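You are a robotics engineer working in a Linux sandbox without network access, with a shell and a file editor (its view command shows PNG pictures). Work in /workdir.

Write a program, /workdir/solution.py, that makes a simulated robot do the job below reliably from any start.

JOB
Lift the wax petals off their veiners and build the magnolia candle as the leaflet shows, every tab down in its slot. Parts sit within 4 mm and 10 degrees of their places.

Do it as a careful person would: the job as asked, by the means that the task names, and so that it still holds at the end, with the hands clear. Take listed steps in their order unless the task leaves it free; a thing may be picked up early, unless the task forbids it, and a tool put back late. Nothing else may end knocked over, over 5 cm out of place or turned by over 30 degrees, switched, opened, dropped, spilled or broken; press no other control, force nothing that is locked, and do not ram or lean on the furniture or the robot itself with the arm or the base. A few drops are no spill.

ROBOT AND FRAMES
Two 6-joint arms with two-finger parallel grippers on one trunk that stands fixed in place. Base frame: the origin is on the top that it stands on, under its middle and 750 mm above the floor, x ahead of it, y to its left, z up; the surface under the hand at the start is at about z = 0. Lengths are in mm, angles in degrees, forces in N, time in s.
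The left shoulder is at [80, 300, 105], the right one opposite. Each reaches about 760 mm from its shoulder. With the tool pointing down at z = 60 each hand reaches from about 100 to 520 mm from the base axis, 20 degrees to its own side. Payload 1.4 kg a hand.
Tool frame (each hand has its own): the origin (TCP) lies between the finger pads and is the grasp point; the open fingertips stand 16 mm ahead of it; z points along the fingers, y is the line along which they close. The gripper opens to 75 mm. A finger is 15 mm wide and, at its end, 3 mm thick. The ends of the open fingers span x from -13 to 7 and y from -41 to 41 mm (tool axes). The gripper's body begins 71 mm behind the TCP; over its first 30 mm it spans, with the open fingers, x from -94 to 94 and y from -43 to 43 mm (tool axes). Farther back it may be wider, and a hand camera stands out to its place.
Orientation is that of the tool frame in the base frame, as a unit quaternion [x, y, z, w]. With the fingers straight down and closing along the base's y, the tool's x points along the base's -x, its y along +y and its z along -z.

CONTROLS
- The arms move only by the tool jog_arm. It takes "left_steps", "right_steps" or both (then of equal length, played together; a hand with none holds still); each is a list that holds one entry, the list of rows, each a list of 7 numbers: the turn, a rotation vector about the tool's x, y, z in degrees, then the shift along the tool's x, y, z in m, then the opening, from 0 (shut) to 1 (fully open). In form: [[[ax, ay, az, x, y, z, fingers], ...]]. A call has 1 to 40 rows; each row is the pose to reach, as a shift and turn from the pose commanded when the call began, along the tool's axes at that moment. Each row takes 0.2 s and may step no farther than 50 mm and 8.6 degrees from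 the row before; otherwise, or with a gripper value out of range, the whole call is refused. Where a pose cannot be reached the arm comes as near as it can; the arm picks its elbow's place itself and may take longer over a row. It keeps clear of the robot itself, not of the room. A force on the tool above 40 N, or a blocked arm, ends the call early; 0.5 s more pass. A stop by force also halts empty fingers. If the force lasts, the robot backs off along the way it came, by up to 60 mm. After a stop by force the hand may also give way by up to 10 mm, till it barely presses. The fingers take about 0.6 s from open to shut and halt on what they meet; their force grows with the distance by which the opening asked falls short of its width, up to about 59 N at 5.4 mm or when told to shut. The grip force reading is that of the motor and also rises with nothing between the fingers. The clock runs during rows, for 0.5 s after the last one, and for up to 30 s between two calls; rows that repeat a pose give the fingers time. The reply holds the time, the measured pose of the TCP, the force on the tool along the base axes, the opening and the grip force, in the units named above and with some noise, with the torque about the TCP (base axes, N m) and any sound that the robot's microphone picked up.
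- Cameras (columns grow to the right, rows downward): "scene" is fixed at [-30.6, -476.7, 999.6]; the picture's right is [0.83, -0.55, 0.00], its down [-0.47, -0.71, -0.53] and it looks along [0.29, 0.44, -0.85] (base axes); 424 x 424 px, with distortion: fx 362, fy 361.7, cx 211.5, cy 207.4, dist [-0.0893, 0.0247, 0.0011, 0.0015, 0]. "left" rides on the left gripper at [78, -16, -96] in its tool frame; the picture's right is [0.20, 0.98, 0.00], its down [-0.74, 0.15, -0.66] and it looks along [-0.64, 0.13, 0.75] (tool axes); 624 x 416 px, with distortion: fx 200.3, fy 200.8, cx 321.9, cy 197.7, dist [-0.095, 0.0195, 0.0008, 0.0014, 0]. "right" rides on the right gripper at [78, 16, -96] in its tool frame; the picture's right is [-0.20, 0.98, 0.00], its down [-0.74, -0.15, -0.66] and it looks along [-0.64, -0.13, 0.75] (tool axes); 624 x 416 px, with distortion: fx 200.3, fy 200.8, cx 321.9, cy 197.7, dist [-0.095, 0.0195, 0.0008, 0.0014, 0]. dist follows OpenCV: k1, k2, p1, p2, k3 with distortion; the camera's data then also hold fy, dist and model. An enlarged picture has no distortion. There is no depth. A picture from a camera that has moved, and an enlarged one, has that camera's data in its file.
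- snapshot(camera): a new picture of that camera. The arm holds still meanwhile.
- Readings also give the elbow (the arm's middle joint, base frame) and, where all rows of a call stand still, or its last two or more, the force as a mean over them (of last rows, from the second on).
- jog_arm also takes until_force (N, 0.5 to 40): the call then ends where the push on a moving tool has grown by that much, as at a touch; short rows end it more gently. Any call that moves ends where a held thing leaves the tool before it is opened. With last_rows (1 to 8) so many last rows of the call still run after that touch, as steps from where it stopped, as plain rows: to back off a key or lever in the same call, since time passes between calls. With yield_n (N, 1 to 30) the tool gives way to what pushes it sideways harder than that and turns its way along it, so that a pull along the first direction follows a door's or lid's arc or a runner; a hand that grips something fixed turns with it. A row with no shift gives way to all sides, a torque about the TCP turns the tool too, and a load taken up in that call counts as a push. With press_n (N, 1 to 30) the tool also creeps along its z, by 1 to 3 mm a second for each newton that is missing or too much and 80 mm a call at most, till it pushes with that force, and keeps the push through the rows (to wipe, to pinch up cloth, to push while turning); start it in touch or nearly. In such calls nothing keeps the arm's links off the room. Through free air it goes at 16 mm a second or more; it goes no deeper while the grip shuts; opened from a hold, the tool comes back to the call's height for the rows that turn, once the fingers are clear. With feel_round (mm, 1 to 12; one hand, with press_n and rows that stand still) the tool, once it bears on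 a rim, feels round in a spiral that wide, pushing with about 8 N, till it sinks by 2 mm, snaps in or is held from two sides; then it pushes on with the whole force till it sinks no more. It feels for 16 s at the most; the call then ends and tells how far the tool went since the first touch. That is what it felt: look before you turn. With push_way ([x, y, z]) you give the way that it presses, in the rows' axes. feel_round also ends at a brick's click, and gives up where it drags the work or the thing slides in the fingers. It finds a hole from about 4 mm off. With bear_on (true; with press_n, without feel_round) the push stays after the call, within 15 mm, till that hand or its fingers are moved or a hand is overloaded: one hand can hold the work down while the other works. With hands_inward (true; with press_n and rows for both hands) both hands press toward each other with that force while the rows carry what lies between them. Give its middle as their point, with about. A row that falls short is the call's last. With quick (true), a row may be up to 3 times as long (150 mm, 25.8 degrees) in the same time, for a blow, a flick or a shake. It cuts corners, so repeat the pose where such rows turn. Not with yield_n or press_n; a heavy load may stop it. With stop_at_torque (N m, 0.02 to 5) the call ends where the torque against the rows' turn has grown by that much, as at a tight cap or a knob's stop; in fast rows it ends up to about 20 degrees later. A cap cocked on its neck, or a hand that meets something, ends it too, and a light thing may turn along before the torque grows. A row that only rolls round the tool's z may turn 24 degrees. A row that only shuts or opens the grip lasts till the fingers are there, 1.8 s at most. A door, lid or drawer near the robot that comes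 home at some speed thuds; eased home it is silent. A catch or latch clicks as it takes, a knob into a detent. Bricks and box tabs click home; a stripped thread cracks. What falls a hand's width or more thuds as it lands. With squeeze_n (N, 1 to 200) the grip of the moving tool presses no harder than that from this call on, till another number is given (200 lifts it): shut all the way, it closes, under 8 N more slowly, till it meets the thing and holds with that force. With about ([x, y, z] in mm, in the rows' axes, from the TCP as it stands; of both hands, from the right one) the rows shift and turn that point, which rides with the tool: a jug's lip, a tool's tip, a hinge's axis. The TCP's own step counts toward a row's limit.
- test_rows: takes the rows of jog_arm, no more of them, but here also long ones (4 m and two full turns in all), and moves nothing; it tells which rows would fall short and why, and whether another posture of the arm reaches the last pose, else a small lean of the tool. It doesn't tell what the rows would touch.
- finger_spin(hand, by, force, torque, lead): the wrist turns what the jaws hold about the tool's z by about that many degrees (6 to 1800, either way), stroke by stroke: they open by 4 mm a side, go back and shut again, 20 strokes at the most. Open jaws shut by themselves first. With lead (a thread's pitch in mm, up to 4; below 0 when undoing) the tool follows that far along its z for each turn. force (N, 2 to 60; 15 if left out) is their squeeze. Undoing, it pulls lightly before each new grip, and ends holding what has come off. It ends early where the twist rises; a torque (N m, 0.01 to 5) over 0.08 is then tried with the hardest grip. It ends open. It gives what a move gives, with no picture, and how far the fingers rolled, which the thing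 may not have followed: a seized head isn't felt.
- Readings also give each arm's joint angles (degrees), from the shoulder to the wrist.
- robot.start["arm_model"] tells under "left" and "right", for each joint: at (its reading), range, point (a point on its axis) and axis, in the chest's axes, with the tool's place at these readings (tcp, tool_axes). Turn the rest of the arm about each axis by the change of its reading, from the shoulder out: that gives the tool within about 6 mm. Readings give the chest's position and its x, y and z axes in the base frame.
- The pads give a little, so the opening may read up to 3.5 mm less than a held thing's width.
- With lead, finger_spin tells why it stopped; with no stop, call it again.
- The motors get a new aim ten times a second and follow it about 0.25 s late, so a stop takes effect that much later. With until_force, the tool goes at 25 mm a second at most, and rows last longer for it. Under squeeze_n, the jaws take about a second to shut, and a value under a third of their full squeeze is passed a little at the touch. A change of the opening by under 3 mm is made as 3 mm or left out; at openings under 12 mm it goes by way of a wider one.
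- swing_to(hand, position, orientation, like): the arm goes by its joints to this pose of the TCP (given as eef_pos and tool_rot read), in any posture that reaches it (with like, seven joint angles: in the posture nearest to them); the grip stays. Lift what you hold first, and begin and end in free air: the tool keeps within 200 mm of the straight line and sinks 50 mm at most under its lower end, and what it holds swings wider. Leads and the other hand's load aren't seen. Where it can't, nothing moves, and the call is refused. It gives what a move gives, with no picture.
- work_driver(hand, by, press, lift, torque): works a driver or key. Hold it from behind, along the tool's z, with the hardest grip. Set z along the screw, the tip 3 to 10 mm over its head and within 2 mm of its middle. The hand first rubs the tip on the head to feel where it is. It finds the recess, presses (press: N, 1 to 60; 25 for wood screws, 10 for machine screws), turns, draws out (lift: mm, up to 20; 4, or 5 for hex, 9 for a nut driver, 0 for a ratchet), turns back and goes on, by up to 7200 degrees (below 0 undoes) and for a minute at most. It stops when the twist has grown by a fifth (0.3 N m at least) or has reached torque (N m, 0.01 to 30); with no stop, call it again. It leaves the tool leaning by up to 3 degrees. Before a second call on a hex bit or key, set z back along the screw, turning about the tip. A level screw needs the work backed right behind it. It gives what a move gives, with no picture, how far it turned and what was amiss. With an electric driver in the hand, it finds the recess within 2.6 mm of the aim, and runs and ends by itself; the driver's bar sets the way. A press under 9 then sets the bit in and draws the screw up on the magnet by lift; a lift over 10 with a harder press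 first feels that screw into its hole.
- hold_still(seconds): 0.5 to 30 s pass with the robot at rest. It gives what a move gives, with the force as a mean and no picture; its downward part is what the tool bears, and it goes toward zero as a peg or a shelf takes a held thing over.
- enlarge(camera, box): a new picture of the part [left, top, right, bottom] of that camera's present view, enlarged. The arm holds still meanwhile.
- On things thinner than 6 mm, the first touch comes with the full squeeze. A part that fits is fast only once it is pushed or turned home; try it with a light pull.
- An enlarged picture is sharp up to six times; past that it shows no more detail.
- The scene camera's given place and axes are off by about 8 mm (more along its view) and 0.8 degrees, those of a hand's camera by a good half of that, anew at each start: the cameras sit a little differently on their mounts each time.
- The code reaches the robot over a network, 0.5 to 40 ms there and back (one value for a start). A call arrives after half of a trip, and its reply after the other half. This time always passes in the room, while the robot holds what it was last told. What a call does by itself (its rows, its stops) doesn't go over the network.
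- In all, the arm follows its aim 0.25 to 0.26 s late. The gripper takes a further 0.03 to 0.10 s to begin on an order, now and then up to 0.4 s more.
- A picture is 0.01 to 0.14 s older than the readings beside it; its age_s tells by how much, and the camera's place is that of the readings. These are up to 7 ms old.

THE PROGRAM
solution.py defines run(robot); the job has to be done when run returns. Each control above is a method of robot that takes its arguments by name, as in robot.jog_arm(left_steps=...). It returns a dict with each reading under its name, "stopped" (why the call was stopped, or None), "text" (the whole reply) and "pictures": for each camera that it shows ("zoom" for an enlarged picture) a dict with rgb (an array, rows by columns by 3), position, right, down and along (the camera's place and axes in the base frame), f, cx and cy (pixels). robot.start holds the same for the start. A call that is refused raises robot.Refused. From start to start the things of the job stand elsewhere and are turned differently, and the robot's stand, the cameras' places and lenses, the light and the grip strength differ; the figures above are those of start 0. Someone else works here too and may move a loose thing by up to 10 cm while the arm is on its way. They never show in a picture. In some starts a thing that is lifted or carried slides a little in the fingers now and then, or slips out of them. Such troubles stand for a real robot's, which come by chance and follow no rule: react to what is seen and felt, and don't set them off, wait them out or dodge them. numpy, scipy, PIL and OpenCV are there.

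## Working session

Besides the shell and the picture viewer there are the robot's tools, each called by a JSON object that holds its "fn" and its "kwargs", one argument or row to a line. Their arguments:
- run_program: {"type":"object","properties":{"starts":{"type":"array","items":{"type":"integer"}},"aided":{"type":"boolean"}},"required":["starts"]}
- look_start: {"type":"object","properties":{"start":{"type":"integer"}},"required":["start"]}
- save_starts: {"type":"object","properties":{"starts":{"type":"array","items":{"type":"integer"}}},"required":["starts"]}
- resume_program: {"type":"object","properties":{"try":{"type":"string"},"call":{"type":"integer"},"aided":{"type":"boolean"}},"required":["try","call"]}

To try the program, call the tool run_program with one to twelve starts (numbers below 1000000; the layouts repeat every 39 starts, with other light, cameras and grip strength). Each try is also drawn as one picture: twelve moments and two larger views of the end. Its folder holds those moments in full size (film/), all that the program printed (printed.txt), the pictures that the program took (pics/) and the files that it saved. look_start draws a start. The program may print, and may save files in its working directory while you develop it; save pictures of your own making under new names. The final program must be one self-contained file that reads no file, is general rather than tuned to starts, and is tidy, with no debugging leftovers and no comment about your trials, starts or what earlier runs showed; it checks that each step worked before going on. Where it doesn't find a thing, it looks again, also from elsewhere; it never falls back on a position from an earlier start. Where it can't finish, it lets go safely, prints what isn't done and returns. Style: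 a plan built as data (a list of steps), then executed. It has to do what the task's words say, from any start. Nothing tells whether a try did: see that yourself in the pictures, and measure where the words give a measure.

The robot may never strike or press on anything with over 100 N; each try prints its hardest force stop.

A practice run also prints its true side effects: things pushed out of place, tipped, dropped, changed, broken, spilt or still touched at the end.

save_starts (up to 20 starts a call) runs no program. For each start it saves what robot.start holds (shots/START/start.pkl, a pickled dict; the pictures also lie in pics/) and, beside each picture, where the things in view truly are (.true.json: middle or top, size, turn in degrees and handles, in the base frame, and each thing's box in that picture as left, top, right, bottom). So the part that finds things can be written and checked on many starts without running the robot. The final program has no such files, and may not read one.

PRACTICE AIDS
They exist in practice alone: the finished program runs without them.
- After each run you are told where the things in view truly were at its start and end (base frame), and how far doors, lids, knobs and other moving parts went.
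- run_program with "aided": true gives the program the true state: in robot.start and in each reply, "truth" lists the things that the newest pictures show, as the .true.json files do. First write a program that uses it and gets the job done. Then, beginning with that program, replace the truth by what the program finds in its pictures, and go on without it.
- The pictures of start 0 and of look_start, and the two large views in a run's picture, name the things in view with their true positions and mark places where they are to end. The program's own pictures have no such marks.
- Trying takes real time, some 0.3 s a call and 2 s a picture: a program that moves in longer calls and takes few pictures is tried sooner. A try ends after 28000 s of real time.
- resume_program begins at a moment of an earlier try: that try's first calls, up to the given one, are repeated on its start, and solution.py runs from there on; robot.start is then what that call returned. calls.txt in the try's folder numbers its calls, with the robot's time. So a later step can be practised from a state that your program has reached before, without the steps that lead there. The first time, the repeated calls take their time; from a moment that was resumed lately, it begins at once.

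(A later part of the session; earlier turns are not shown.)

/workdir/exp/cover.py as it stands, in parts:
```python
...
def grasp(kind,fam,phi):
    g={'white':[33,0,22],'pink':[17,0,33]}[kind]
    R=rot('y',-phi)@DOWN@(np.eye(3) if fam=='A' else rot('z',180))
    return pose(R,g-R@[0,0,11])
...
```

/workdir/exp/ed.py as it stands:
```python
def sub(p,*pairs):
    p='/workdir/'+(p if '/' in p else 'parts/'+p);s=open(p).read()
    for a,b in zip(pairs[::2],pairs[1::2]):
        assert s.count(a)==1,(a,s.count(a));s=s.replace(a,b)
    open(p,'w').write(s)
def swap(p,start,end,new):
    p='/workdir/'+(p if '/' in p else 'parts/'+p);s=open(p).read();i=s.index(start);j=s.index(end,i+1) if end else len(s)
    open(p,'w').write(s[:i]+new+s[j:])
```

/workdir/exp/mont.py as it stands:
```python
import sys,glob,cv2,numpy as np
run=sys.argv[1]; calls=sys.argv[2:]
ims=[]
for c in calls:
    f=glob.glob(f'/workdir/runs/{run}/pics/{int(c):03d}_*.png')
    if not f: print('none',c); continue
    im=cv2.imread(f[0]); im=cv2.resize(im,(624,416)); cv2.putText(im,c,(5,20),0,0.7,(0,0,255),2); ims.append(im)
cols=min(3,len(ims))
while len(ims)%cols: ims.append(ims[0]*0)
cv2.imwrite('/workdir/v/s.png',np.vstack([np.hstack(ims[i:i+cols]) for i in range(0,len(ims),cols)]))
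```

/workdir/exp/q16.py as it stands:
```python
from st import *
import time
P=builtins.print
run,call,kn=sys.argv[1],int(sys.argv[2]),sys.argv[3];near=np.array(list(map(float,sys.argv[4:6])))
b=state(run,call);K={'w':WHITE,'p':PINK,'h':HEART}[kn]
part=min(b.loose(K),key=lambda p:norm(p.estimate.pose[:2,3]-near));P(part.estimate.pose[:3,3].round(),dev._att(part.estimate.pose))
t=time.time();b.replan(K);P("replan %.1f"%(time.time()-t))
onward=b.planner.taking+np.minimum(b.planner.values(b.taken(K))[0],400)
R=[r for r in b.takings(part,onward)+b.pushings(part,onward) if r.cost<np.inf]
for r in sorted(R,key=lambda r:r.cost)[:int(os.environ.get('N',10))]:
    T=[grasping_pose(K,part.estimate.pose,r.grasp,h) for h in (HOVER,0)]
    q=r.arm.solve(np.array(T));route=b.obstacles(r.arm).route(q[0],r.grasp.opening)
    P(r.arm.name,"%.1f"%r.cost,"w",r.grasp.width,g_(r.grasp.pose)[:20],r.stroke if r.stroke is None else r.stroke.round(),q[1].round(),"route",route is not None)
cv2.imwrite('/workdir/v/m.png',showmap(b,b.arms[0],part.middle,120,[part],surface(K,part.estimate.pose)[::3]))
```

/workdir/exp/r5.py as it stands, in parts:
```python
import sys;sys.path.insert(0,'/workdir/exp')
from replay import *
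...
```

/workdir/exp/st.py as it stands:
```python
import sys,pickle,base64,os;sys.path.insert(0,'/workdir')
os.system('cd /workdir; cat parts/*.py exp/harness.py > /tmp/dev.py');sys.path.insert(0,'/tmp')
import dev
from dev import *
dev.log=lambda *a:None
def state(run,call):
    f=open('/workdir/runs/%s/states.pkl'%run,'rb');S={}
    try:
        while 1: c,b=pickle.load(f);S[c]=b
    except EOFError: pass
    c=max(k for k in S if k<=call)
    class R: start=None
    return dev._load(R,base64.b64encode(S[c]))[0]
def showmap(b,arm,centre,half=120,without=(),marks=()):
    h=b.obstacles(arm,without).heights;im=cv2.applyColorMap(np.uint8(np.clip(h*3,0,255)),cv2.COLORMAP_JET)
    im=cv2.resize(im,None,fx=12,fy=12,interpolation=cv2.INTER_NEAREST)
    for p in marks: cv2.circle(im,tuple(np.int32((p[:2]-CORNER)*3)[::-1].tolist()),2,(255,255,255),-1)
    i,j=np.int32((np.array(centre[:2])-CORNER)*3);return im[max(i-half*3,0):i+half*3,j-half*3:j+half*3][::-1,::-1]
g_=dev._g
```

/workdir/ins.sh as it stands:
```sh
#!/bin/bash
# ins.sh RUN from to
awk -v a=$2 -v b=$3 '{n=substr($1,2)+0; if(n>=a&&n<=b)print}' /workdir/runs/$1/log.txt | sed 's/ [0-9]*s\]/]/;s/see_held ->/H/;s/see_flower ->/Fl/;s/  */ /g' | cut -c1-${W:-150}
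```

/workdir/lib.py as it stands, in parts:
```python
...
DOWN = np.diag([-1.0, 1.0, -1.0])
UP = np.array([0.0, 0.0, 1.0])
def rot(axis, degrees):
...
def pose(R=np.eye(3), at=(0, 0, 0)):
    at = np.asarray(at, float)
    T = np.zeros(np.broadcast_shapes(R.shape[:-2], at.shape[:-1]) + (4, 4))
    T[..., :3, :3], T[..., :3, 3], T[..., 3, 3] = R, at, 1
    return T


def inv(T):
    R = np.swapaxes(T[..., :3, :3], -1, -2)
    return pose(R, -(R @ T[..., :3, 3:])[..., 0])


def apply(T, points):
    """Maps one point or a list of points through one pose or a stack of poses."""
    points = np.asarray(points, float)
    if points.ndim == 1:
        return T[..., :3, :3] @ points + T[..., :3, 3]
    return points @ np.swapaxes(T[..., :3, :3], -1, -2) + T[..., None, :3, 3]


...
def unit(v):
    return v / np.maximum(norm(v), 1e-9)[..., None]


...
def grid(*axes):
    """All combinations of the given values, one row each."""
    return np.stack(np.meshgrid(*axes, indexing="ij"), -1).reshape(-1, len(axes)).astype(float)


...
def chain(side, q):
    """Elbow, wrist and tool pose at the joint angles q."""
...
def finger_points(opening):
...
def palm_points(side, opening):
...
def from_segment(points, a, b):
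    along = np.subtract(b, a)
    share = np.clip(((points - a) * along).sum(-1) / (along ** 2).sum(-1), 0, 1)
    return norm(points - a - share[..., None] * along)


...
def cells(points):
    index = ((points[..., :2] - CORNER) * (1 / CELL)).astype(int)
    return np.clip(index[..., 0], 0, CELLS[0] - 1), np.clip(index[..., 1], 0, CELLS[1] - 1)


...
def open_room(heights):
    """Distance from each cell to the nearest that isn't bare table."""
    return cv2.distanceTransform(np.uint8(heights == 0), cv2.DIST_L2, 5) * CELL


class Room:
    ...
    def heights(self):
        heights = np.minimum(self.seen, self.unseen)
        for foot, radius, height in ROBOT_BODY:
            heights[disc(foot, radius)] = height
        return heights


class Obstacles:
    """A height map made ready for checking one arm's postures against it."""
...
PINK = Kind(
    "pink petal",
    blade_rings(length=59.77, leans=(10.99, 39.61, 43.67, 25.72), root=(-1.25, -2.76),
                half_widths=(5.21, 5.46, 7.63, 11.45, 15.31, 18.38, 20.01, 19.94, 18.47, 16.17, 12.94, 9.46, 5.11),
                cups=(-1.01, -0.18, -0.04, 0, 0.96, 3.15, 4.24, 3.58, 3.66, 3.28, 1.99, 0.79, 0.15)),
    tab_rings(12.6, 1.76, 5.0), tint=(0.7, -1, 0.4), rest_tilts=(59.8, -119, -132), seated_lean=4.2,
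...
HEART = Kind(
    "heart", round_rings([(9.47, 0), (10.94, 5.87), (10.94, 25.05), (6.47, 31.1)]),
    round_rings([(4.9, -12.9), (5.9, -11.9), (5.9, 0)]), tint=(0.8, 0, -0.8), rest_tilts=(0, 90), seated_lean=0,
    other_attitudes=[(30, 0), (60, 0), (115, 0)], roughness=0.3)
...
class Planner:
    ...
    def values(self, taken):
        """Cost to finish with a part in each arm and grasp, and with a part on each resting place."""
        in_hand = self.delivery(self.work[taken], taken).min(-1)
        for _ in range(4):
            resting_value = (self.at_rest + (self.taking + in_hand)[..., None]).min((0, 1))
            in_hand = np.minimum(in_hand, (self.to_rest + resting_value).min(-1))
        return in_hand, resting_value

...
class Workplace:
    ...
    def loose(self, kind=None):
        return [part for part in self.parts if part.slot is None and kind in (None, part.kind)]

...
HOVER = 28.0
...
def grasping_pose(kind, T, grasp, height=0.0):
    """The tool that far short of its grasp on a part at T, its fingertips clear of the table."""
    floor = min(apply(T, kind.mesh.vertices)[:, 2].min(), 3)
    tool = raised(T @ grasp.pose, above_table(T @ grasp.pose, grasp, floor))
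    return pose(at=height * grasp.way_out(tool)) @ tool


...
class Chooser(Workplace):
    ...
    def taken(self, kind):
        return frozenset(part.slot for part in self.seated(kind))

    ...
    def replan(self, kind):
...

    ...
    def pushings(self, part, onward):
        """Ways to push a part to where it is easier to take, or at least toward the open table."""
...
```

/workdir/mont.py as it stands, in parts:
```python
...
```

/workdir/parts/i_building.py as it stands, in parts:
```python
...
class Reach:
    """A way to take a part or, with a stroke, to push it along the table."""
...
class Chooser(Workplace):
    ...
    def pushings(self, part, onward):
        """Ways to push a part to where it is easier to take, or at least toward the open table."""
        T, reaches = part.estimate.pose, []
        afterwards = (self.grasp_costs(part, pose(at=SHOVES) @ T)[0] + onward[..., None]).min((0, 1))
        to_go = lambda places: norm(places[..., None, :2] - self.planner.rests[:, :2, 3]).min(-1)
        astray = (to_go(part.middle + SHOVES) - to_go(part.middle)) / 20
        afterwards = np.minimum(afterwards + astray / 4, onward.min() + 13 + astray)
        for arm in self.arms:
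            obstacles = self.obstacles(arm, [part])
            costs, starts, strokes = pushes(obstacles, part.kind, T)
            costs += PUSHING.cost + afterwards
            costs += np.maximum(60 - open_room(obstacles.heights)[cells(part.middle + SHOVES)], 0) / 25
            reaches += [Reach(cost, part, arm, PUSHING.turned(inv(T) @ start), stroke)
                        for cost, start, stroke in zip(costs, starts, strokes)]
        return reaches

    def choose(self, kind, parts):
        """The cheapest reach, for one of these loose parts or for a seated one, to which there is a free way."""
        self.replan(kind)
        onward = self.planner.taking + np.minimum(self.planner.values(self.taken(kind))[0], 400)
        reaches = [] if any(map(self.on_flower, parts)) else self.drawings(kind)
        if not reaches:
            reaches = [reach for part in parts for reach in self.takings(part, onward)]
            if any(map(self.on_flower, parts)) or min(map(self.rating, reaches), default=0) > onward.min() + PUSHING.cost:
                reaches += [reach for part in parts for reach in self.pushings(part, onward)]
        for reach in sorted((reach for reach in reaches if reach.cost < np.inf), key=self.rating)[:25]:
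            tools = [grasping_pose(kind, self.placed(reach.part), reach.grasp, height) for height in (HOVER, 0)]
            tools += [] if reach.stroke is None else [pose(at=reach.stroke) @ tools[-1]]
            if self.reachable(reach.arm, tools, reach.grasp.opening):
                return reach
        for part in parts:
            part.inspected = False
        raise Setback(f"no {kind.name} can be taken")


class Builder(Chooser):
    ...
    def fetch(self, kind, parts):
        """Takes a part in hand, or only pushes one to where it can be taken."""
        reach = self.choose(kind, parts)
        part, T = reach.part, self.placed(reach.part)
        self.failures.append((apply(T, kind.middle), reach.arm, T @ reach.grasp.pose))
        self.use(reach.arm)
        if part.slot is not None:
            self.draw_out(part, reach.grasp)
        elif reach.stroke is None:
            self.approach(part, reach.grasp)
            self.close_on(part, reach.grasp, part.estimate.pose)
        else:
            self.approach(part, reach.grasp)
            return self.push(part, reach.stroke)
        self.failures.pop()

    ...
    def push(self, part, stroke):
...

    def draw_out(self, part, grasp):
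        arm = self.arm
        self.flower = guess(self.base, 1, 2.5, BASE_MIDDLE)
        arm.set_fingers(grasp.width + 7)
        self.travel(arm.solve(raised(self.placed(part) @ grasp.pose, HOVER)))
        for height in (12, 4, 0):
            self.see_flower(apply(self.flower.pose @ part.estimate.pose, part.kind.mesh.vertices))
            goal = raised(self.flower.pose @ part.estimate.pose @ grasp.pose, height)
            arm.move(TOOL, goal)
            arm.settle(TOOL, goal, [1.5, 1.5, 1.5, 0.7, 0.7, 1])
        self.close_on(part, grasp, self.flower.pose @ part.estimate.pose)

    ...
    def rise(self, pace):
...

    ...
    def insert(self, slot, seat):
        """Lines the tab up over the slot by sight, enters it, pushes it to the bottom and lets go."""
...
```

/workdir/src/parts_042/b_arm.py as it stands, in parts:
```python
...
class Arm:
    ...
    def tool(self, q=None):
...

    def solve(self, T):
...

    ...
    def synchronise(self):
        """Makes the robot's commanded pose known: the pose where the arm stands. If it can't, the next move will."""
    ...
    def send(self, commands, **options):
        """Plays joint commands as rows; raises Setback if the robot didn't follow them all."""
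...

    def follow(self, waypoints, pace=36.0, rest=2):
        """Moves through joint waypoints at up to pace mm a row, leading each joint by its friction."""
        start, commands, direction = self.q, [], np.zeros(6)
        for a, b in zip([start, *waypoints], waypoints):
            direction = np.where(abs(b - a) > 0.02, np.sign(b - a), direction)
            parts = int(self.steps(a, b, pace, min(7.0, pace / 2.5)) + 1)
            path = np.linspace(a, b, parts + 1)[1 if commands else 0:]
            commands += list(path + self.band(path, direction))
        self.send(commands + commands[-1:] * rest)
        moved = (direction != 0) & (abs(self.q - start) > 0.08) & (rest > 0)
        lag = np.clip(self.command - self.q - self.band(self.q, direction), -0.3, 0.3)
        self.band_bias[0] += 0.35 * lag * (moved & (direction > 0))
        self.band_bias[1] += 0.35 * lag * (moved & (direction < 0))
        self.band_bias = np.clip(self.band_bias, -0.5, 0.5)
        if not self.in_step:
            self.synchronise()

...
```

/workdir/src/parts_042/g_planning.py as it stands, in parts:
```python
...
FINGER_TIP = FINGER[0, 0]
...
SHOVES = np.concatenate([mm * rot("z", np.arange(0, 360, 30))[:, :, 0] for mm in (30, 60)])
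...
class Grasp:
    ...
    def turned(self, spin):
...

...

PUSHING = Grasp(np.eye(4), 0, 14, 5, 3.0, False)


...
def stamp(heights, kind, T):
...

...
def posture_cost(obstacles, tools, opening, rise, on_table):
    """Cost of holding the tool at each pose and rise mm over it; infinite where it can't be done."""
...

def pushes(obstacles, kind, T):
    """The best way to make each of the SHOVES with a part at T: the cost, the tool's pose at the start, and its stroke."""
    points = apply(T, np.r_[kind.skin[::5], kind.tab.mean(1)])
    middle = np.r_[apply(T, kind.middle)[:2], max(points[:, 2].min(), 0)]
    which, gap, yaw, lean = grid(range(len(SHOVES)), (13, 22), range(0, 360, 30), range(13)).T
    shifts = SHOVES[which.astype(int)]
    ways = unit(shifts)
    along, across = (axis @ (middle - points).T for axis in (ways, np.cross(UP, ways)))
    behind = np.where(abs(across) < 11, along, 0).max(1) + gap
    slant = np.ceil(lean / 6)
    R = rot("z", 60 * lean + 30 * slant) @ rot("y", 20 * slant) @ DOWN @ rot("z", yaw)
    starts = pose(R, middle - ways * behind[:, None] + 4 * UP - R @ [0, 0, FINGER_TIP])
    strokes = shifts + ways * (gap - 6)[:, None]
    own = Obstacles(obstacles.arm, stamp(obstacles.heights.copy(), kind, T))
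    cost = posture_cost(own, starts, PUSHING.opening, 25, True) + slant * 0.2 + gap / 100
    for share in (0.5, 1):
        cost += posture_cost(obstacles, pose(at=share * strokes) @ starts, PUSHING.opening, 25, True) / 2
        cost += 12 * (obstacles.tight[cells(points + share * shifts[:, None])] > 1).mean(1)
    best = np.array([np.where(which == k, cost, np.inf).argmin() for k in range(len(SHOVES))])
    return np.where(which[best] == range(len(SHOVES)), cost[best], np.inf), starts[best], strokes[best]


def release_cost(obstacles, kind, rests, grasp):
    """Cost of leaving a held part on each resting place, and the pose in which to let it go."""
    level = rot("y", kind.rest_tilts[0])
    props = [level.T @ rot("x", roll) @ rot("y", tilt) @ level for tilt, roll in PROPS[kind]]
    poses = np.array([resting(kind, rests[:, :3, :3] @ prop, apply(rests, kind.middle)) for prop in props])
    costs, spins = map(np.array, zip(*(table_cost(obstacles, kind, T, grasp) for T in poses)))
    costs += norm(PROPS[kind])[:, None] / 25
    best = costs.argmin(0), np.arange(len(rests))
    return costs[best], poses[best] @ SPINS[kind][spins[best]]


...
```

```bash
cd /workdir; python3 - <<'E'
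import sys; sys.path.insert(0,'/workdir/exp')
from ed import *
swap('g_planning.py','def pushes(','def release_cost(','''def pushes(obstacles, kind, T, grasp):
    """The best way to make each of the SHOVES with a part at T: the cost, the tool's pose at the start, and its stroke."""
    points = apply(T, np.r_[kind.skin[::5], kind.tab.mean(1)])
    middle = np.r_[apply(T, kind.middle)[:2], max(points[:, 2].min(), 0)]
    own = Obstacles(obstacles.arm, stamp(obstacles.heights.copy(), kind, T))
    gaps = (13, 22) if grasp is PUSHING else (0, 7, 13)
    which, gap, yaw, lean = grid(range(len(SHOVES)), gaps, range(0, 360, 30), range(13)).T
    shifts = SHOVES[which.astype(int)]
    ways = unit(shifts)
    if grasp is PUSHING:
        along, across = (axis @ (middle - points).T for axis in (ways, np.cross(UP, ways)))
        tips = middle - ways * (np.where(abs(across) < 11, along, 0).max(1) + gap)[:, None] + 4 * UP
        strokes = shifts + ways * (gap - 6)[:, None]
    else:
        tips, strokes = middle + ways * gap[:, None], shifts
        tips[:, 2] = own.tight[cells(tips)] + 4
    slant = np.ceil(lean / 6)
    R = rot("z", 60 * lean + 30 * slant) @ rot("y", 20 * slant) @ DOWN @ rot("z", yaw)
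    starts = pose(R, tips - R @ [0, 0, FINGER_TIP])
    cost = posture_cost(own, starts, grasp.opening, 25, True) + grasp.cost + slant * 0.2 + gap / 100
    for share in (0.5, 1):
        cost += posture_cost(obstacles, pose(at=share * strokes) @ starts, grasp.opening, 25, True) / 2
        cost += 12 * (obstacles.tight[cells(points + share * shifts[:, None])] > 1).mean(1)
    best = np.array([np.where(which == k, cost, np.inf).argmin() for k in range(len(SHOVES))])
    return np.where(which[best] == range(len(SHOVES)), cost[best], np.inf), starts[best], strokes[best]


''')
sub('g_planning.py','''PUSHING = Grasp(np.eye(4), 0, 14, 5, 3.0, False)
''','''PUSHING = Grasp(np.eye(4), 0, 14, 5, 3.0, False)        # from behind
DRAGGING = Grasp(np.eye(4), 0, 2, 5, 7.0, False)        # with the fingertips pressed on top
''')
sub('i_building.py','''        for arm in self.arms:
            obstacles = self.obstacles(arm, [part])
            costs, starts, strokes = pushes(obstacles, part.kind, T)
            costs += PUSHING.cost + afterwards
            costs += np.maximum(60 - open_room(obstacles.heights)[cells(part.middle + SHOVES)], 0) / 25
            reaches += [Reach(cost, part, arm, PUSHING.turned(inv(T) @ start), stroke)
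''','''        for arm, grasp in itertools.product(self.arms, [PUSHING] if part.kind is HEART else [PUSHING, DRAGGING]):
            obstacles = self.obstacles(arm, [part])
            costs, starts, strokes = pushes(obstacles, part.kind, T, grasp)
            costs += afterwards + np.maximum(60 - open_room(obstacles.heights)[cells(part.middle + SHOVES)], 0) / 25
            reaches += [Reach(cost, part, arm, grasp.turned(inv(T) @ start), stroke)
''','''            return self.push(part, reach.stroke)
''','''            return (self.push if reach.grasp.opening == PUSHING.opening else self.drag)(part, reach.stroke)
''','''    def draw_out(self''','''    def drag(self, part, stroke):
        arm = self.arm
        path = arm.solve(pose(at=np.outer([0, 0, 0, 0.25, 0.5, 0.75, 1], stroke)) @ arm.tool())
        arm.follow(list(path), pace=5, rest=0, press_n=2, push_way=(-arm.tool()[2, :3]).tolist())
        arm.synchronise()
        part.estimate.pose = pose(at=0.7 * stroke) @ part.estimate.pose
        self.rise(pace=7)

    def draw_out(self''')
sub('b_arm.py','def follow(self, waypoints, pace=36.0, rest=2):','def follow(self, waypoints, pace=36.0, rest=2, **options):','self.send(commands + commands[-1:] * rest)','self.send(commands + commands[-1:] * rest, **options)')
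E
cd exp; sed -i 's/"w",r.grasp.width,/"w",r.grasp.width,r.grasp.opening,/' q16.py; N=14 python3 q16.py 044_start25 750 p 99 -377; cd ..; ./resume.sh 044_start25:750:160
```

```text
[  99. -377.   12.] yaw 85 tilt 59.6 roll 0.7
replan 7.0
right 13.4 w 0 2 A phi 68 side 17 at  [ 52. -30.   0.] [-21. -21. 145.  73.   4. -81.] route True
right 13.7 w 0 2 B phi 56 side 39 at  [ 30. -52.   0.] [-29.   8. 135.  71. -17.  38.] route True
right 14.2 w 0 2 A phi 68 side 17 at  [ 26. -15.   0.] [-21. -21. 145.  73.   4. -81.] route True
right 14.2 w 0 2 A phi 68 side 17 at  [30.  0.  0.] [-18. -21. 145.  72.   5. -79.] route True
right 14.5 w 0 2 B phi 68 side 17 at  [52. 30.  0.] [-48. -14. 143.  68.  -6.  43.] route True
right 14.6 w 0 2 B phi 68 side 17 at  [60.  0.  0.] [-49. -13. 142.  67.  -6.  42.] route True
right 15.5 w 0 2 B phi 56 side 39 at  [ 15. -26.   0.] [-29.   8. 135.  71. -17.  38.] route True
right 16.2 w 0 2 B phi 68 side 17 at  [26. 15.  0.] [-48. -14. 143.  68.  -6.  43.] route True
right 18.1 w 0 2 B phi 56 side 39 at  [ -0. -30.   0.] [-28.   7. 137.  70. -17.  38.] route True
right 18.8 w 0 2 A phi 56 side 39 at  [30. 52.  0.] [  0.  -2. 143.  76.   0. -90.] route True
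right 20.3 w 0 2 B phi 56 side 39 at  [15. 26.  0.] [-28.   1. 139.  73. -17.  68.] route True
right 24.1 w 0 14 A phi 94 side 21 at  [-23. -40.   0.] [-26.  -4. 142.  75.  21. -93.] route True
right 27.9 w 0 2 B phi 56 side 39 at  [ -0. -60.   0.] [-30.   7. 136.  70. -18.  36.] route True
right 31.5 w 0 14 B phi 56 side 39 at  [ 0. 46.  0.] [-40.  12. 131.  67. -24.  28.] route True
044_start25 [118, 142, 148, 175, 177, 181, 212, 227, 229, 259, 289, 321, 336, 353, 368, 389, 416, 444, 455, 479, 510, 537, 570, 592, 626, 641, 676, 698, 748, 759, 771, 783, 796, 809, 822, 835, 848, 860, 873, 885, 898, 911, 924, 937] resume at call 748
```

{"fn": "resume_program", "kwargs": {
  "try": "044_start25",
  "call": 748,
  "aided": true
}}

```text
start 25: the program ran to its end; ended at 1579 s after 153 calls; force stops 0; side effects: none; picture: runs/045_start25/film.png
truly, at the start (base frame, mm): large white petal middle [219.0, 108.0, 2.0], turned -133.0 degrees; large white petal middle [267.0, 254.0, 8.0], turned 130.0 degrees; large white petal middle [376.0, 419.0, 2.0], turned 157.0 degrees; large white petal middle [354.0, 121.0, 2.0], turned -171.0 degrees; large white petal middle [490.0, 319.0, 2.0], turned 154.0 degrees; small pink petal middle [317.0, -128.0, 2.0], turned -3.0 degrees; small pink petal middle [435.0, -72.0, 2.0], turned 2.0 degrees; small pink petal middle [116.0, -353.0, 2.0], turned 85.0 degrees; small pink petal middle [443.0, -231.0, 2.0], turned -34.0 degrees; small pink petal middle [363.0, -458.0, 2.0], turned 163.0 degrees; yellow candle heart middle [230.0, -466.0, 26.0], turned 47.0 degrees; large casting veiner middle [349.0, 280.0, 19.0], turned 0.0 degrees; peg block middle [345.0, -375.0, 8.0], turned -90.0 degrees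; small casting veiner middle [217.0, -345.0, 22.0], turned 0.0 degrees; large casting veiner middle [322.0, 164.0, 19.0], turned -4.0 degrees; large casting veiner middle [224.0, 335.0, 19.0], turned 0.0 degrees
truly, at the end (base frame, mm): large white petal middle [266.0, -64.0, 39.0], turned -108.0 degrees; large white petal middle [335.0, -41.0, 39.0], turned -36.0 degrees; large white petal middle [224.0, -5.0, 39.0], turned -180.0 degrees; large white petal middle [335.0, 31.0, 39.0], turned 36.0 degrees; large white petal middle [266.0, 53.0, 39.0], turned 108.0 degrees; small pink petal middle [296.0, -39.0, 52.0], turned -72.0 degrees; small pink petal middle [296.0, 29.0, 52.0], turned 72.0 degrees; small pink petal middle [321.0, -5.0, 52.0], turned 0.0 degrees; small pink petal middle [256.0, -26.0, 52.0], turned -144.0 degrees; small pink petal middle [256.0, 16.0, 52.0], turned 144.0 degrees; yellow candle heart middle [285.0, -5.0, 50.0], turned -153.0 degrees; small casting veiner middle [217.0, -345.0, 22.0], turned 0.0 degrees; large casting veiner middle [224.0, 335.0, 19.0], turned 0.0 degrees; small casting veiner middle [217.0, -260.0, 22.0], turned 0.0 degrees; large casting veiner middle [221.0, 249.0, 19.0], turned 1.0 degrees; peg block middle [345.0, -375.0, 8.0], turned -90.0 degrees
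The magnolia candle is built.
```

```bash
cd /workdir; W=190 ./ins.sh 045_start25 748 850 | head -70; tail -n +749 runs/045_start25/calls.txt | head -24 | cut -c1-200
```

```text
[749] take_stock pink petal cpu 1 pics 0
[753] TEXT right hand would fall short: row 27, 28, 29, 30, 31, 32, 33, 34 (row 27: the arm would meet the robot's body; short by 12.0 mm and 7.0 degrees; another posture of the arm reaches 
[754] TEXT right hand would fall short: row 22, 23, 24, 25, 26, 27, 28, 29, 30, 31, 32, 33, 34, 35, 36 (row 22: the arm would meet the robot's body; short by 7.0 mm and 2.0 degrees; another 
[755] TEXT right hand would fall short: row 28, 29, 30, 31, 32, 33, 34, 35, 36 (row 28: the arm would meet the robot's body; short by 12.0 mm and 7.0 degrees; another posture of the arm reac
[756] TEXT right hand would fall short: row 27, 28, 29, 30, 31, 32, 33, 34, 35, 36, 37, 38 (row 27: the arm would meet the robot's body; short by 5.0 mm and 3.0 degrees; another posture of t
[757] TEXT right hand would fall short: row 22, 23, 24, 25, 26, 27, 28, 29, 30, 31, 32, 33, 34 (row 22: the arm would meet the robot's body; short by 15.0 mm and 5.0 degrees; another posture
[758] TEXT right hand would fall short: row 22, 23, 24, 25, 26, 27, 28, 29, 30, 31, 32 (row 22: the arm would meet the robot's body; short by 12.0 mm and 4.0 degrees; another posture of the 
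[759] TEXT right hand would fall short: row 24, 25, 26, 27, 28, 29, 30, 31, 32, 33, 34, 35, 36, 37, 38, 39 (row 24: the arm would meet the robot's body; short by 7.0 mm and 2.0 degrees; anot
[760] TEXT right hand would fall short: row 24, 25, 26, 27, 28, 29, 30, 31, 32, 33, 34, 35, 36, 37 (row 24: the arm would meet the robot's body; short by 14.0 mm and 4.0 degrees; another pos
[761] TEXT right hand would fall short: row 29, 30, 31, 32, 33, 34, 35, 36, 37, 38, 39, 40 (row 29: the arm would meet the robot's body; short by 14.0 mm and 0.0 degrees; another posture of 
[762] TEXT right hand would fall short: row 26, 27, 28, 29, 30, 31, 32, 33, 34, 35 (row 26: the arm would meet the robot's body; short by 5.0 mm and 4.0 degrees; another posture of the arm r
[763] TEXT right hand would fall short: row 26, 27, 28, 29, 30, 31, 32, 33, 34, 35, 36, 37, 38 (row 26: the arm would meet the robot's body; short by 7.0 mm and 3.0 degrees; another posture 
[765] TEXT right hand would fall short: row 27, 28, 29 (row 27: the arm would meet the robot's body; short by 13.0 mm and 7.0 degrees; another posture of the arm reaches the last pose)
[767] choose -> pink petal None [ 99.37 -376.88 11.93] right B phi 56 side 39 at [ 0.92 -0.91 14.92] PUSH [ -0. -60. 0.] cost 27.9 left 1.3
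[770] measure -> 0.86 [ 99.89 -376.24 10.92] yaw 86 tilt 59.6 roll 1.0 low 2.96
[771] settle -> [-0.08 -0.13 0.23 1.9 -0.26 0.38]
[772] measure -> 0.90 [ 100.26 -376.71 10.63] yaw 86 tilt 59.7 roll 1.3 low 2.66
[773] settle -> [-0.24 -0.26 -0.14 1.18 -0.47 0.16]
[776] take_stock pink petal cpu 13 pics 2
[779] inspect -> right pink petal True 0.84 [ 98.77 -419.43 13.75] yaw 86 tilt 62.6 roll 1.6 low 3.42 true [114.0, -395.0, 2.0] yaw 85.0 tilt 59
[781] choose -> pink petal None [ 98.77 -419.43 13.75] right B phi 60 side 20 at [ 2.36 2.41 -9.13] TAB cost 6.0 left 1.3
[785] measure -> 0.87 [ 97.35 -418.69 10.46] yaw 86 tilt 60.3 roll 1.9 low 2.30
[786] settle -> [ 0.08 0.04 -0.31 -1.13 0.47 0.26]
[787] measure -> 0.87 [ 97.52 -418.46 10.59] yaw 86 tilt 60.1 roll 1.9 low 2.62
[788] settle -> [ 0.11 0.21 -0.11 -1.08 0.26 -0. ]
[788] close_on [-60. -6. 137. 59. -17. 37.] B phi 60 side 20 at [-1.19 1.4 -7.32] F [0.7 1.4 1.7]
[791] H 0.87 w 9.30 B phi 57 side 3 at [-0.58 0.11 -7.37] F [-0.2 0.4 -1.9]
[791] set_down [143.14 32.76 7.86] yaw -120 tilt 59.8 roll 0.0
[797] settle -> [ 0.34 0.05 -0.11 0.9 0.91 -1.96]
[799] take_stock pink petal cpu 22 pics 6
[801] inspect -> right pink petal True 0.83 [142.74 31.17 15.44] yaw -121 tilt 62.1 roll -2.0 low 5.54 true [139.0, 11.0, 2.0] yaw -121.0 tilt 59
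[806] choose -> pink petal None [142.74 31.17 15.44] left A phi 52 side 0 at [25.64 0. 33.17] cost 2.5 left 1.3
[810] measure -> 0.88 [141.71 29.58 10.11] yaw -121 tilt 60.8 roll -0.9 low 1.47
[811] settle -> [-0.08 -0.02 0.37 0.02 -0.32 0.26]
[812] measure -> 0.86 [141.36 28.14 9.97] yaw -121 tilt 60.0 roll -0.6 low 2.06
[813] settle -> [-0.06 -0.42 -0.29 0.32 0.91 -0.27]
[813] close_on [-86. 27. 96. 61. 4. 37.] A phi 52 side -0 at [25.9 0.07 34.16] F [-0.3 -0.7 2.1]
[816] H 0.87 w 38.10 A phi 52 side -0 at [25.74 -0.03 35.98] F [-0.6 -1.2 -1.9]
[816] set_down [442. 247.72 7.86] yaw 90 tilt 59.8 roll 0.0
[820] settle -> [ 0.05 0.2 -0.15 -0.33 0.04 -0.7 ]
[822] take_stock pink petal cpu 30 pics 10
[824] inspect -> left pink petal True 0.93 [443.99 249.61 7.31] yaw 90 tilt 59.6 roll 0.0 low -0.58 true [455.0, 269.0, 2.0] yaw 90.0 tilt 59
[824] choose -> pink petal 0 [18.54 0. 36.87] left A phi 16 side 0 at [23.76 0. 31.53] cost 3.4 left 3.4
[828] Fl 0.49 [-0.28 0.05 -0.08 0.22 -0.93 -0.43]
[831] settle -> [ 0.36 -0.66 0.01 -0.27 -0.03 -0.65]
[832] Fl 0.53 [-0.4 0.16 -0.07 0.24 -0.5 -0.02]
[835] settle -> [ 0.12 -0.05 0.2 -0.49 -0.6 0.88]
[836] Fl 0.50 [-0.33 0.09 0.08 0.3 -0.44 0.6 ]
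[839] settle -> [ 0.35 -0.26 0.16 -0.21 -0.11 0.61]
[839] close_on [-49. 27. 78. 63. 8. -46.] A phi 16 side -0 at [23.95 0.01 30.92] F [-0.6 1.1 -0.2]
[842] H 0.88 w 38.10 A phi 17 side 0 at [23.34 -0.08 32. ] F [-3. 4.2 -2.4]
[842] insert 4 pink petal left A phi 17 side 0 at [23.34 -0.08 32. ]
[844] Fl 0.56 [-0.81 -0.07 -0.33 0.07 -2.58 0.29]
[844] H 0.73 w 38.10 A phi 16 side 0 at [23.35 0. 31.95] foot [-2.47 1.59 55.37] yaw 0 tilt 0.6 roll 0.0 F [ 3.3 -4.1 2.5]
[846] Fl 0.53 [-0.88 -0.18 -0.36 0.27 -2.87 0.54]
[846] H 0.79 w 38.10 A phi 17 side 1 at [23.36 -0.01 32. ] foot [-1.58 -0.23 15.14] yaw -0 tilt 0.6 roll -0.6 F [ 1.8 -3.8 1.8]
[848] Fl 0.52 [-0.81 -0.35 -0.1 0.61 -2.43 0.88]
[848] H 0.74 w 38.10 A phi 17 side 1 at [23.43 0.01 32.1 ] foot [-1.18 0.57 2.84] yaw -0 tilt 0.2 roll -0.0 F [ 3.5 -2.9 2.1]
[850] settle -> [ 0.36 -0.22 -0.87 -0.43 -0.15 -0.11]
749 1321.6 s hold_still
750 1336.9 s jog_arm
751 1337.7 s swing_to
752 1339.4 s jog_arm
753 1339.4 s test_rows
754 1339.4 s test_rows
755 1339.5 s test_rows
756 1339.5 s test_rows
757 1339.6 s test_rows
758 1339.6 s test_rows
759 1339.6 s test_rows
760 1339.7 s test_rows
761 1339.8 s test_rows
762 1339.8 s test_rows
763 1339.9 s test_rows
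764 1343.5 s jog_arm
765 1343.5 s test_rows
766 1345.7 s jog_arm
767 1345.7 s test_rows
768 1347.4 s jog_arm
769 1350.6 s jog_arm
770 1350.6 s enlarge
771 1352.2 s jog_arm
772 1352.2 s enlarge
```

```bash
cd /workdir; cat > exp/q18.py <<'E'
from st import *
P=builtins.print
b=state('044_start25',750);K=PINK
part=b.loose(K)[0];b.replan(K)
onward=b.planner.taking+np.minimum(b.planner.values(b.taken(K))[0],400)
R=[r for r in b.pushings(part,onward) if r.cost<np.inf]
def parts(side,q,opening):
    elbow,_,T=chain(side,q)
    pts=np.r_[finger_points(opening)[:16:3], palm_points(side, opening)]
    points = apply(T, pts)
    shoulder = [60, 300 * side, 105] + rot("z", q[0]) @ [20, 0, 0]
    m=np.where([0, 1, 0], abs(points), points)
    d=np.array([(abs(m - [60, 300, 0]) - [38, 111, 60]).max(-1),from_segment(m, (60, 300, 0), (60, 300, 105)) - 56,from_segment(points, shoulder, elbow) - 40])
    return d.min(1).round(),[pts[k].round() for k in d.argmin(1)][:2],points[:6].mean(0).round()
for r in sorted(R,key=lambda r:r.cost)[:14]:
    T=[grasping_pose(K,part.estimate.pose,r.grasp,h) for h in (HOVER,0)]
    q=r.arm.solve(np.array(T))
    P("%.1f"%r.cost,q[1].round(),parts(-1,q[0],r.grasp.opening)[0],*parts(-1,q[1],r.grasp.opening))
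P(b.arms[0].name,b.arms[0].offsets)
E
cd exp; python3 q18.py; cat g4.py | head -50
```

```text
13.4 [-21. -21. 145.  73.   4. -81.] [19. 20. 16.] [19. 20. 17.] [array([ 7.,  4., 14.]), array([ 10.,  43., -70.])] [ 123. -360.   19.]
13.7 [-29.   8. 135.  71. -17.  38.] [17. 25. 36.] [18. 26. 37.] [array([ 0., -4., 14.]), array([ 6.,  1., 15.])] [ 118. -364.   14.]
14.2 [-21. -21. 145.  73.   4. -81.] [19. 20. 16.] [19. 20. 17.] [array([ 7.,  4., 14.]), array([ 10.,  43., -70.])] [ 123. -360.   19.]
14.2 [-18. -21. 145.  72.   5. -79.] [21. 18. 14.] [21. 16. 16.] [array([  6.,  27., -42.]), array([ 10.,  43., -70.])] [ 125. -353.   18.]
14.5 [-48. -14. 143.  68.  -6.  43.] [20. 18. 14.] [12. 13.  9.] [array([-45., -27., -42.]), array([ 10., -43., -70.])] [ 122. -350.   17.]
14.6 [-49. -13. 142.  67.  -6.  42.] [22. 24. 20.] [13. 19. 16.] [array([-45., -27., -42.]), array([ 10., -43., -70.])] [ 124. -357.   18.]
15.5 [-29.   8. 135.  71. -17.  38.] [17. 25. 36.] [18. 26. 37.] [array([ 0., -4., 14.]), array([ 6.,  1., 15.])] [ 118. -364.   14.]
16.2 [-48. -14. 143.  68.  -6.  43.] [20. 18. 14.] [12. 13.  9.] [array([-45., -27., -42.]), array([ 10., -43., -70.])] [ 122. -350.   17.]
18.1 [-28.   7. 137.  70. -17.  38.] [11. 18. 32.] [11. 18. 32.] [array([ 0., -4., 14.]), array([ 6.,  1., 15.])] [ 111. -360.   14.]
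18.8 [  0.  -2. 143.  76.   0. -90.] [13. 11.  8.] [14. 11. 13.] [array([ 0.,  4., 15.]), array([-5., -1., 15.])] [ 115. -343.   12.]
20.3 [-28.   1. 139.  73. -17.  68.] [14. 14. 19.] [14. 14. 21.] [array([-5., -4., 15.]), array([ 6.,  1., 15.])] [ 116. -347.   12.]
24.1 [-26.  -4. 142.  75.  21. -93.] [27. 10. 13.] [19. 11. 21.] [array([ 84.,  28., -92.]), array([ 7., 10., 14.])] [ 137. -311.    9.]
27.9 [-30.   7. 136.  70. -18.  36.] [11. 22. 30.] [11. 23. 31.] [array([ 0., -4., 14.]), array([ 7.,  4., 14.])] [ 111. -366.   14.]
31.5 [-40.  12. 131.  67. -24.  28.] [ 7. 44. 28.] [ 8. 38. 29.] [array([  0., -10.,  14.]), array([ 84.,   4., -92.])] [ 111. -414.    7.]
right [-0.24  0.36  0.64  1.64 -0.6  -0.46]
import sys,pickle,re;sys.path.insert(0,'/workdir')
from lib import *
from collections import Counter
np.set_printoptions(precision=0,suppress=True,linewidth=160)
Z=np.load('guard.npz');free,bad=Z['free'],Z['bad']
def prep(X):
    q,o,oq=X[:,:6],X[:,6]*0+75,X[:,7:13];e,w,T=chain(1,q);oe,ow,oT=chain(-1,oq)
    L=np.array([np.r_[finger_points(a)[::2],palm_points(1,a)] for a in o])
    P=np.concatenate([L@T[:,:3,:3].transpose(0,2,1)+T[:,None,:3,3],arm_points(1,q)[:,4:]],1)
    return dict(P=P,L=L,T=T,e=e,sh=np.array([60,300,105.])+rot('z',q[:,0])@[20,0,0],osh=np.array([60,-300,105.])+rot('z',oq[:,0])@[20,0,0],oe=oe)
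def seg(P,a,b):
    a=np.broadcast_to(a,P[:,0].shape)[:,None];d=np.broadcast_to(b,P[:,0].shape)[:,None]-a;t=np.clip(((P-a)*d).sum(-1)/((d*d).sum(-1)+1e-6),0,1);return norm(P-a-t[...,None]*d)
def dist(B,d):
    P=d['P'];M=np.concatenate([P[...,:1],abs(P[...,1:2]),P[...,2:]],-1)
    box=lambda D:norm(np.maximum(D,0))+np.minimum(D.max(-1),0)
    C=[box(abs(M-[60,300,0])-B[:3])-B[3],seg(M,[60,300,0],[60,300,B[4]])-B[5],norm(P-d['sh'][:,None])-B[6],seg(P,d['sh'],d['e'])-B[7],norm(P-d['osh'][:,None])-B[6],seg(P,d['osh'],d['oe'])-B[7],
       seg(P,[B[8],0,0],[B[8],0,B[9]])-B[10],seg(P,[B[8],0,B[9]],[B[11],0,500])-B[12]]
    return np.stack(C,1)
x0=np.array([36,100,25,20, 60,60, 55,40, 0,30,55, -60,30.])
def clear(x,d): return dist(x,d).min((1,2))
if __name__=='__main__':
    db=prep(bad);x=x0.copy();dF=prep(free)
    for fs in(6,3):
        c=clear(x,dF);k=np.argsort(c)[:1500];df=prep(free[k])
        res=lambda x:np.r_[clear(x,db),np.minimum(clear(x,df),0),(x-x0)/8]
        x=least_squares(res,x,loss='soft_l1',f_scale=fs,max_nfev=8,diff_step=1e-2).x
        print(x,np.percentile(clear(x,db),[1,5,25,50,75,95,99]),np.percentile(clear(x,dF),[0,.1,1,5]),flush=True)
    np.save('guard_x.npy',x)
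    D=dist(x,db);m=D.reshape(len(D),-1).argmin(1);c=D.min((1,2))
    for k in range(8):
        s=m//D.shape[2]==k
        if s.any(): print(k,s.sum(),np.percentile(c[s],[5,25,50,75,95]))
    for k,n in Counter((m%D.shape[2]).tolist()).most_common(16):
        s=m%D.shape[2]==k;print(db['L'][0,k] if k<db['L'].shape[1] else k-db['L'].shape[1],n,np.percentile(c[s],[5,25,50,75,95]))
    for k in np.argsort(-c)[:150:8]: print(bad[k,:6],c[k].round(),m[k]//D.shape[2],db['T'][k,:3,3])
```

```bash
cd /workdir; python3 - <<'E'
import sys; sys.path.insert(0,'/workdir/exp')
from ed import *
sub('g_planning.py','''    """The best way to make each of the SHOVES with a part at T: the cost, the tool's pose at the start, and its stroke."""
''','''    """The best few ways to make each of the SHOVES with a part at T: costs, the tool's starting poses, its strokes."""
''','''    gaps = (13, 22) if grasp is PUSHING else (0, 7, 13)
''','''    gaps = (13, 22) if grasp is PUSHING else (0, 8, 15)
''','''    best = np.array([np.where(which == k, cost, np.inf).argmin() for k in range(len(SHOVES))])
    return np.where(which[best] == range(len(SHOVES)), cost[best], np.inf), starts[best], strokes[best]
''','''    index = np.arange(len(cost)).reshape(len(SHOVES), len(gaps), -1)
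    best = np.take_along_axis(index, cost[index].argmin(-1)[..., None], -1)[..., 0].T
    return cost[best], starts[best], strokes[best]
''')
sub('i_building.py','''            reaches += [Reach(cost, part, arm, grasp.turned(inv(T) @ start), stroke)
                        for cost, start, stroke in zip(costs, starts, strokes)]
''','''            reaches += [Reach(costs[k], part, arm, grasp.turned(inv(T) @ starts[k]), strokes[k])
                        for k in np.ndindex(costs.shape)]
''','key=self.rating)[:25]:','key=self.rating)[:60]:')
E
grep -n "def grid" -A4 parts/a_geometry.py; cd exp; N=24 python3 q16.py 044_start25 750 p 99 -377; cd ..; W=200 ./ins.sh 044_start25 318 392 | cut -c1-200
```

```text
102:def grid(*axes):
103-    """All combinations of the given values, one row each."""
104-    return np.stack(np.meshgrid(*axes, indexing="ij"), -1).reshape(-1, len(axes)).astype(float)
[  99. -377.   12.] yaw 85 tilt 59.6 roll 0.7
replan 7.9
right 13.4 w 0 2 A phi 68 side 17 at  [ 52. -30.   0.] [-21. -20. 145.  72.   4. -81.] route True
right 13.7 w 0 2 B phi 56 side 39 at  [ 30. -52.   0.] [-29.   8. 135.  71. -18.  37.] route True
right 13.7 w 0 2 B phi 68 side 17 at  [ 52. -30.   0.] [-52. -13. 142.  67.  -7.  40.] route True
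right 13.8 w 0 2 B phi 56 side 39 at  [ 30. -52.   0.] [-28.   7. 136.  71. -17.  38.] route True
right 14.0 w 0 2 B phi 68 side 17 at  [30.  0.  0.] [-49. -13. 141.  68.  -6.  43.] route True
right 14.1 w 0 2 A phi 68 side 17 at  [ 26. -15.   0.] [-21. -20. 145.  72.   4. -81.] route True
right 14.4 w 0 2 B phi 68 side 17 at  [ 52. -30.   0.] [-53. -15. 144.  67.  -7.  39.] route True
right 14.4 w 0 2 B phi 56 side 39 at  [ 30. -52.   0.] [-27.   6. 138.  70. -16.  39.] route True
right 14.4 w 0 2 B phi 68 side 17 at  [ 26. -15.   0.] [-52. -13. 142.  67.  -7.  40.] route True
right 14.5 w 0 2 B phi 68 side 17 at  [52. 30.  0.] [-50. -15. 143.  67.  -6.  41.] route True
right 14.5 w 0 2 A phi 68 side 17 at  [52. 30.  0.] [-15. -21. 146.  72.   6. -76.] route True
right 14.5 w 0 2 B phi 68 side 17 at  [30.  0.  0.] [-51. -14. 143.  67.  -6.  41.] route True
right 14.6 w 0 2 B phi 68 side 17 at  [52. 30.  0.] [-53. -15. 144.  67.  -7.  39.] route True
right 14.7 w 0 2 B phi 68 side 17 at  [60.  0.  0.] [-51. -14. 143.  67.  -6.  41.] route True
right 15.1 w 0 2 B phi 68 side 17 at  [60.  0.  0.] [-49. -13. 141.  68.  -6.  43.] route True
right 15.1 w 0 2 B phi 68 side 17 at  [30.  0.  0.] [-53. -15. 144.  67.  -7.  39.] route True
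right 15.1 w 0 2 B phi 68 side 17 at  [60.  0.  0.] [-53. -15. 144.  67.  -7.  39.] route True
right 15.3 w 0 2 B phi 68 side 17 at  [ 26. -15.   0.] [-53. -15. 144.  67.  -7.  39.] route True
right 15.5 w 0 2 B phi 56 side 39 at  [ 15. -26.   0.] [-29.   8. 135.  71. -18.  37.] route True
right 15.6 w 0 2 B phi 56 side 39 at  [ 15. -26.   0.] [-28.   7. 136.  71. -17.  38.] route True
right 16.2 w 0 2 B phi 68 side 17 at  [26. 15.  0.] [-47. -14. 143.  67.  -5.  44.] route True
right 16.2 w 0 2 B phi 56 side 39 at  [ 15. -26.   0.] [-27.   6. 138.  70. -16.  39.] route True
right 16.4 w 0 2 B phi 68 side 17 at  [26. 15.  0.] [-50. -15. 143.  67.  -6.  41.] route True
right 16.7 w 0 2 B phi 68 side 17 at  [26. 15.  0.] [-53. -15. 144.  67.  -7.  39.] route True
[318] Fl 0.81 [-0.57 0.32 -0.11 -1.05 -0.81 -0.74]
[318] H 0.63 w 54.00 A phi 16 side 2 at [35.34 0.39 20.69] foot [ -0.56 0.23 -11.76] yaw -0 tilt 0.1 roll 0.2 F [-0.7 -0.3 2.1]
[321] Fl 0.79 [-0.76 0.24 -0.1 -0.02 -1.17 0.61]
[321] check_seated -> white 3 0.78 [-0.07 0.53 0.52] ok true [266.0, -64.0, 39.0] yaw -108.0 tilt 4
[321] take_stock white petal cpu 88 pics 125
[321] choose -> white petal None [327.22 134.29 12.81] right B phi 39 side 20 at [ 0.13 3.05 -13.22] TAB cost 9.8 left 2.1
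[328] measure -> 0.74 [331.63 133.52 14.26] yaw 160 tilt 29.4 roll -39.2 low 1.48
[329] settle -> [ 0.17 -0.28 -0.35 -0.1 1.39 1.05]
[330] measure -> 0.74 [332.72 132.72 14.63] yaw 159 tilt 29.2 roll -39.3 low 1.90
[335] settle -> [-0.46 -0.2 0.03 0.55 -0.11 -4.67]
[335] PRINT seat white petal 4 of 5: something is in the right hand's way
[335] back_off 18.00
[336] take_stock white petal cpu 98 pics 127
[336] review 3
[338] Fl 0.64 [-0.03 1.32 0.1 -1.33 -0.96 0.93]
[338] check_seated -> white 1 0.88 [0.79 1.71 1.23] ok | white 2 0.85 [0.54 0.7 0.65] ok | white 3 0.89 [0.12 0.2 0.07] ok |
[342] inspect -> right white petal True 0.83 [329.75 135.19 15.57] yaw 161 tilt 30.7 roll -37.6 low 2.66 true [312.0, 147.0, 8.0] yaw 141.0 tilt 47
[342] choose -> white petal None [329.75 135.19 15.57] right B phi 39 side 20 at [ 0.13 3.05 -13.22] TAB cost 10.2 left 2.1
[345] measure -> 0.75 [331.26 132.85 14.12] yaw 161 tilt 30.1 roll -37.8 low 1.50
[346] settle -> [ 0.03 0.12 -0.14 0.2 -0.37 0.23]
[347] measure -> 0.76 [331.31 133.29 14.03] yaw 161 tilt 30.0 roll -37.8 low 1.49
[352] settle -> [-1. 0.04 0.09 0.57 -1.27 -5.27]
[352] PRINT seat white petal 4 of 5: something is in the right hand's way
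[352] back_off 17.80
[353] take_stock white petal cpu 109 pics 132
[353] review 3
[355] Fl 0.66 [-0.02 1.21 0.09 -1.02 -0.81 1.06]
[355] check_seated -> white 1 0.82 [0.72 1.71 1.38] ok | white 2 0.84 [0.54 0.66 0.53] ok | white 3 0.88 [0.13 0.15 0.06] ok |
[359] inspect -> right white petal True 0.80 [330.56 138.01 15.31] yaw 165 tilt 31.6 roll -34.4 low 2.75 true [310.0, 146.0, 7.0] yaw 146.0 tilt 46
[359] choose -> white petal None [330.56 138.01 15.31] right B phi 39 side 20 at [ 0.13 3.05 -13.22] TAB cost 17.4 left 2.1
[362] measure -> 0.77 [330.37 136.17 16.27] yaw 166 tilt 32.7 roll -34.2 low 3.52
[364] settle -> [-0.22 -0.73 0.2 0.16 0.74 0.16]
[365] measure -> 0.79 [329.15 136.19 15.54] yaw 166 tilt 32.6 roll -34.1 low 2.90
[367] PRINT seat white petal 4 of 5: something is in the right hand's way
[367] back_off 18.00
[368] take_stock white petal cpu 120 pics 137
[368] review 3
[370] Fl 0.62 [0.09 0.97 0.17 0.83 0.7 0.94]
[370] check_seated -> white 1 0.94 [1.82 2.4 0.56] ok | white 2 0.86 [0.77 0.77 0.44] ok | white 3 0.88 [0.2 0.19 0.21] ok |
[377] inspect -> left white petal True 0.73 [331.81 135.64 14.69] yaw 167 tilt 33.7 roll -32.0 low 2.15 true [310.0, 146.0, 6.0] yaw 147.0 tilt 46
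[377] choose -> white petal None [331.81 135.64 14.69] right B phi 39 side 20 at [ 0.13 3.05 -13.22] TAB cost 17.4 left 2.1
[383] measure -> 0.80 [332.14 136.17 16.36] yaw 167 tilt 33.6 roll -32.9 low 3.49
[385] settle -> [ 0.15 0.05 -0.19 -0.04 -0.05 1.32]
[386] measure -> 0.81 [332.74 135.4 15.01] yaw 167 tilt 33.8 roll -32.9 low 2.01
[388] PRINT seat white petal 4 of 5: something is in the right hand's way
[388] back_off 20.60
[389] take_stock white petal cpu 131 pics 142
[389] review 3
[391] Fl 0.63 [0.07 0.93 0.14 1.12 0.43 0.74]
[391] check_seated -> white 1 0.87 [1.81 2.36 0.6 ] ok | white 2 0.85 [0.81 0.88 0.43] ok | white 3 0.89 [0.26 0.24 0.21] ok |
```

```bash
cd /workdir; python3 shot.py 044_start25 328 330 342 347 365 386 -c 3; cd exp; N=12 python3 q16.py 044_start25 353 w 330 135
```

```text
[331. 133.  14.] yaw 161 tilt 30.0 roll -37.8
replan 8.7
right 6.9 w 10 19 B phi 39 side 20 at  None [48. 51. 59. 55. 15. 65.] route True
left 15.1 w 0 2 B phi 30 side 38 at  [ -0. -60.   0.] [-34.  16. 105.  55.   0.  -1.] route True
left 15.4 w 0 2 B phi 16 side 22 at  [-52. -30.   0.] [-42.   6. 118.  46.  19. -37.] route True
left 15.4 w 0 2 B phi 30 side 38 at  [ -0. -60.   0.] [-35.  18. 105.  54.   0.  -2.] route True
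left 15.5 w 0 2 B phi 30 side 38 at  [ 30. -52.   0.] [-34.  17. 104.  56.   0.  -1.] route True
left 15.5 w 0 2 B phi 30 side 38 at  [-15. -26.   0.] [-35.  16. 107.  54.   0.  -2.] route True
left 15.5 w 0 2 B phi 30 side 38 at  [ -0. -60.   0.] [-33.  15. 106.  56.   0.  -0.] route True
left 15.5 w 0 2 B phi 16 side 22 at  [-52. -30.   0.] [-40.   6. 116.  47.  19. -36.] route True
left 15.5 w 0 2 B phi 30 side 38 at  [-15. -26.   0.] [-36.  16. 107.  53.   0.  -3.] route True
left 15.6 w 0 2 B phi 16 side 22 at  [ 30. -52.   0.] [-40.   6. 116.  47.  19. -36.] route True
left 15.6 w 0 2 B phi 16 side 22 at  [ 30. -52.   0.] [-41.  10. 114.  46.  19. -37.] route True
left 15.8 w 0 2 B phi 16 side 22 at  [-15. -26.   0.] [-40.   6. 116.  47.  19. -36.] route True
```

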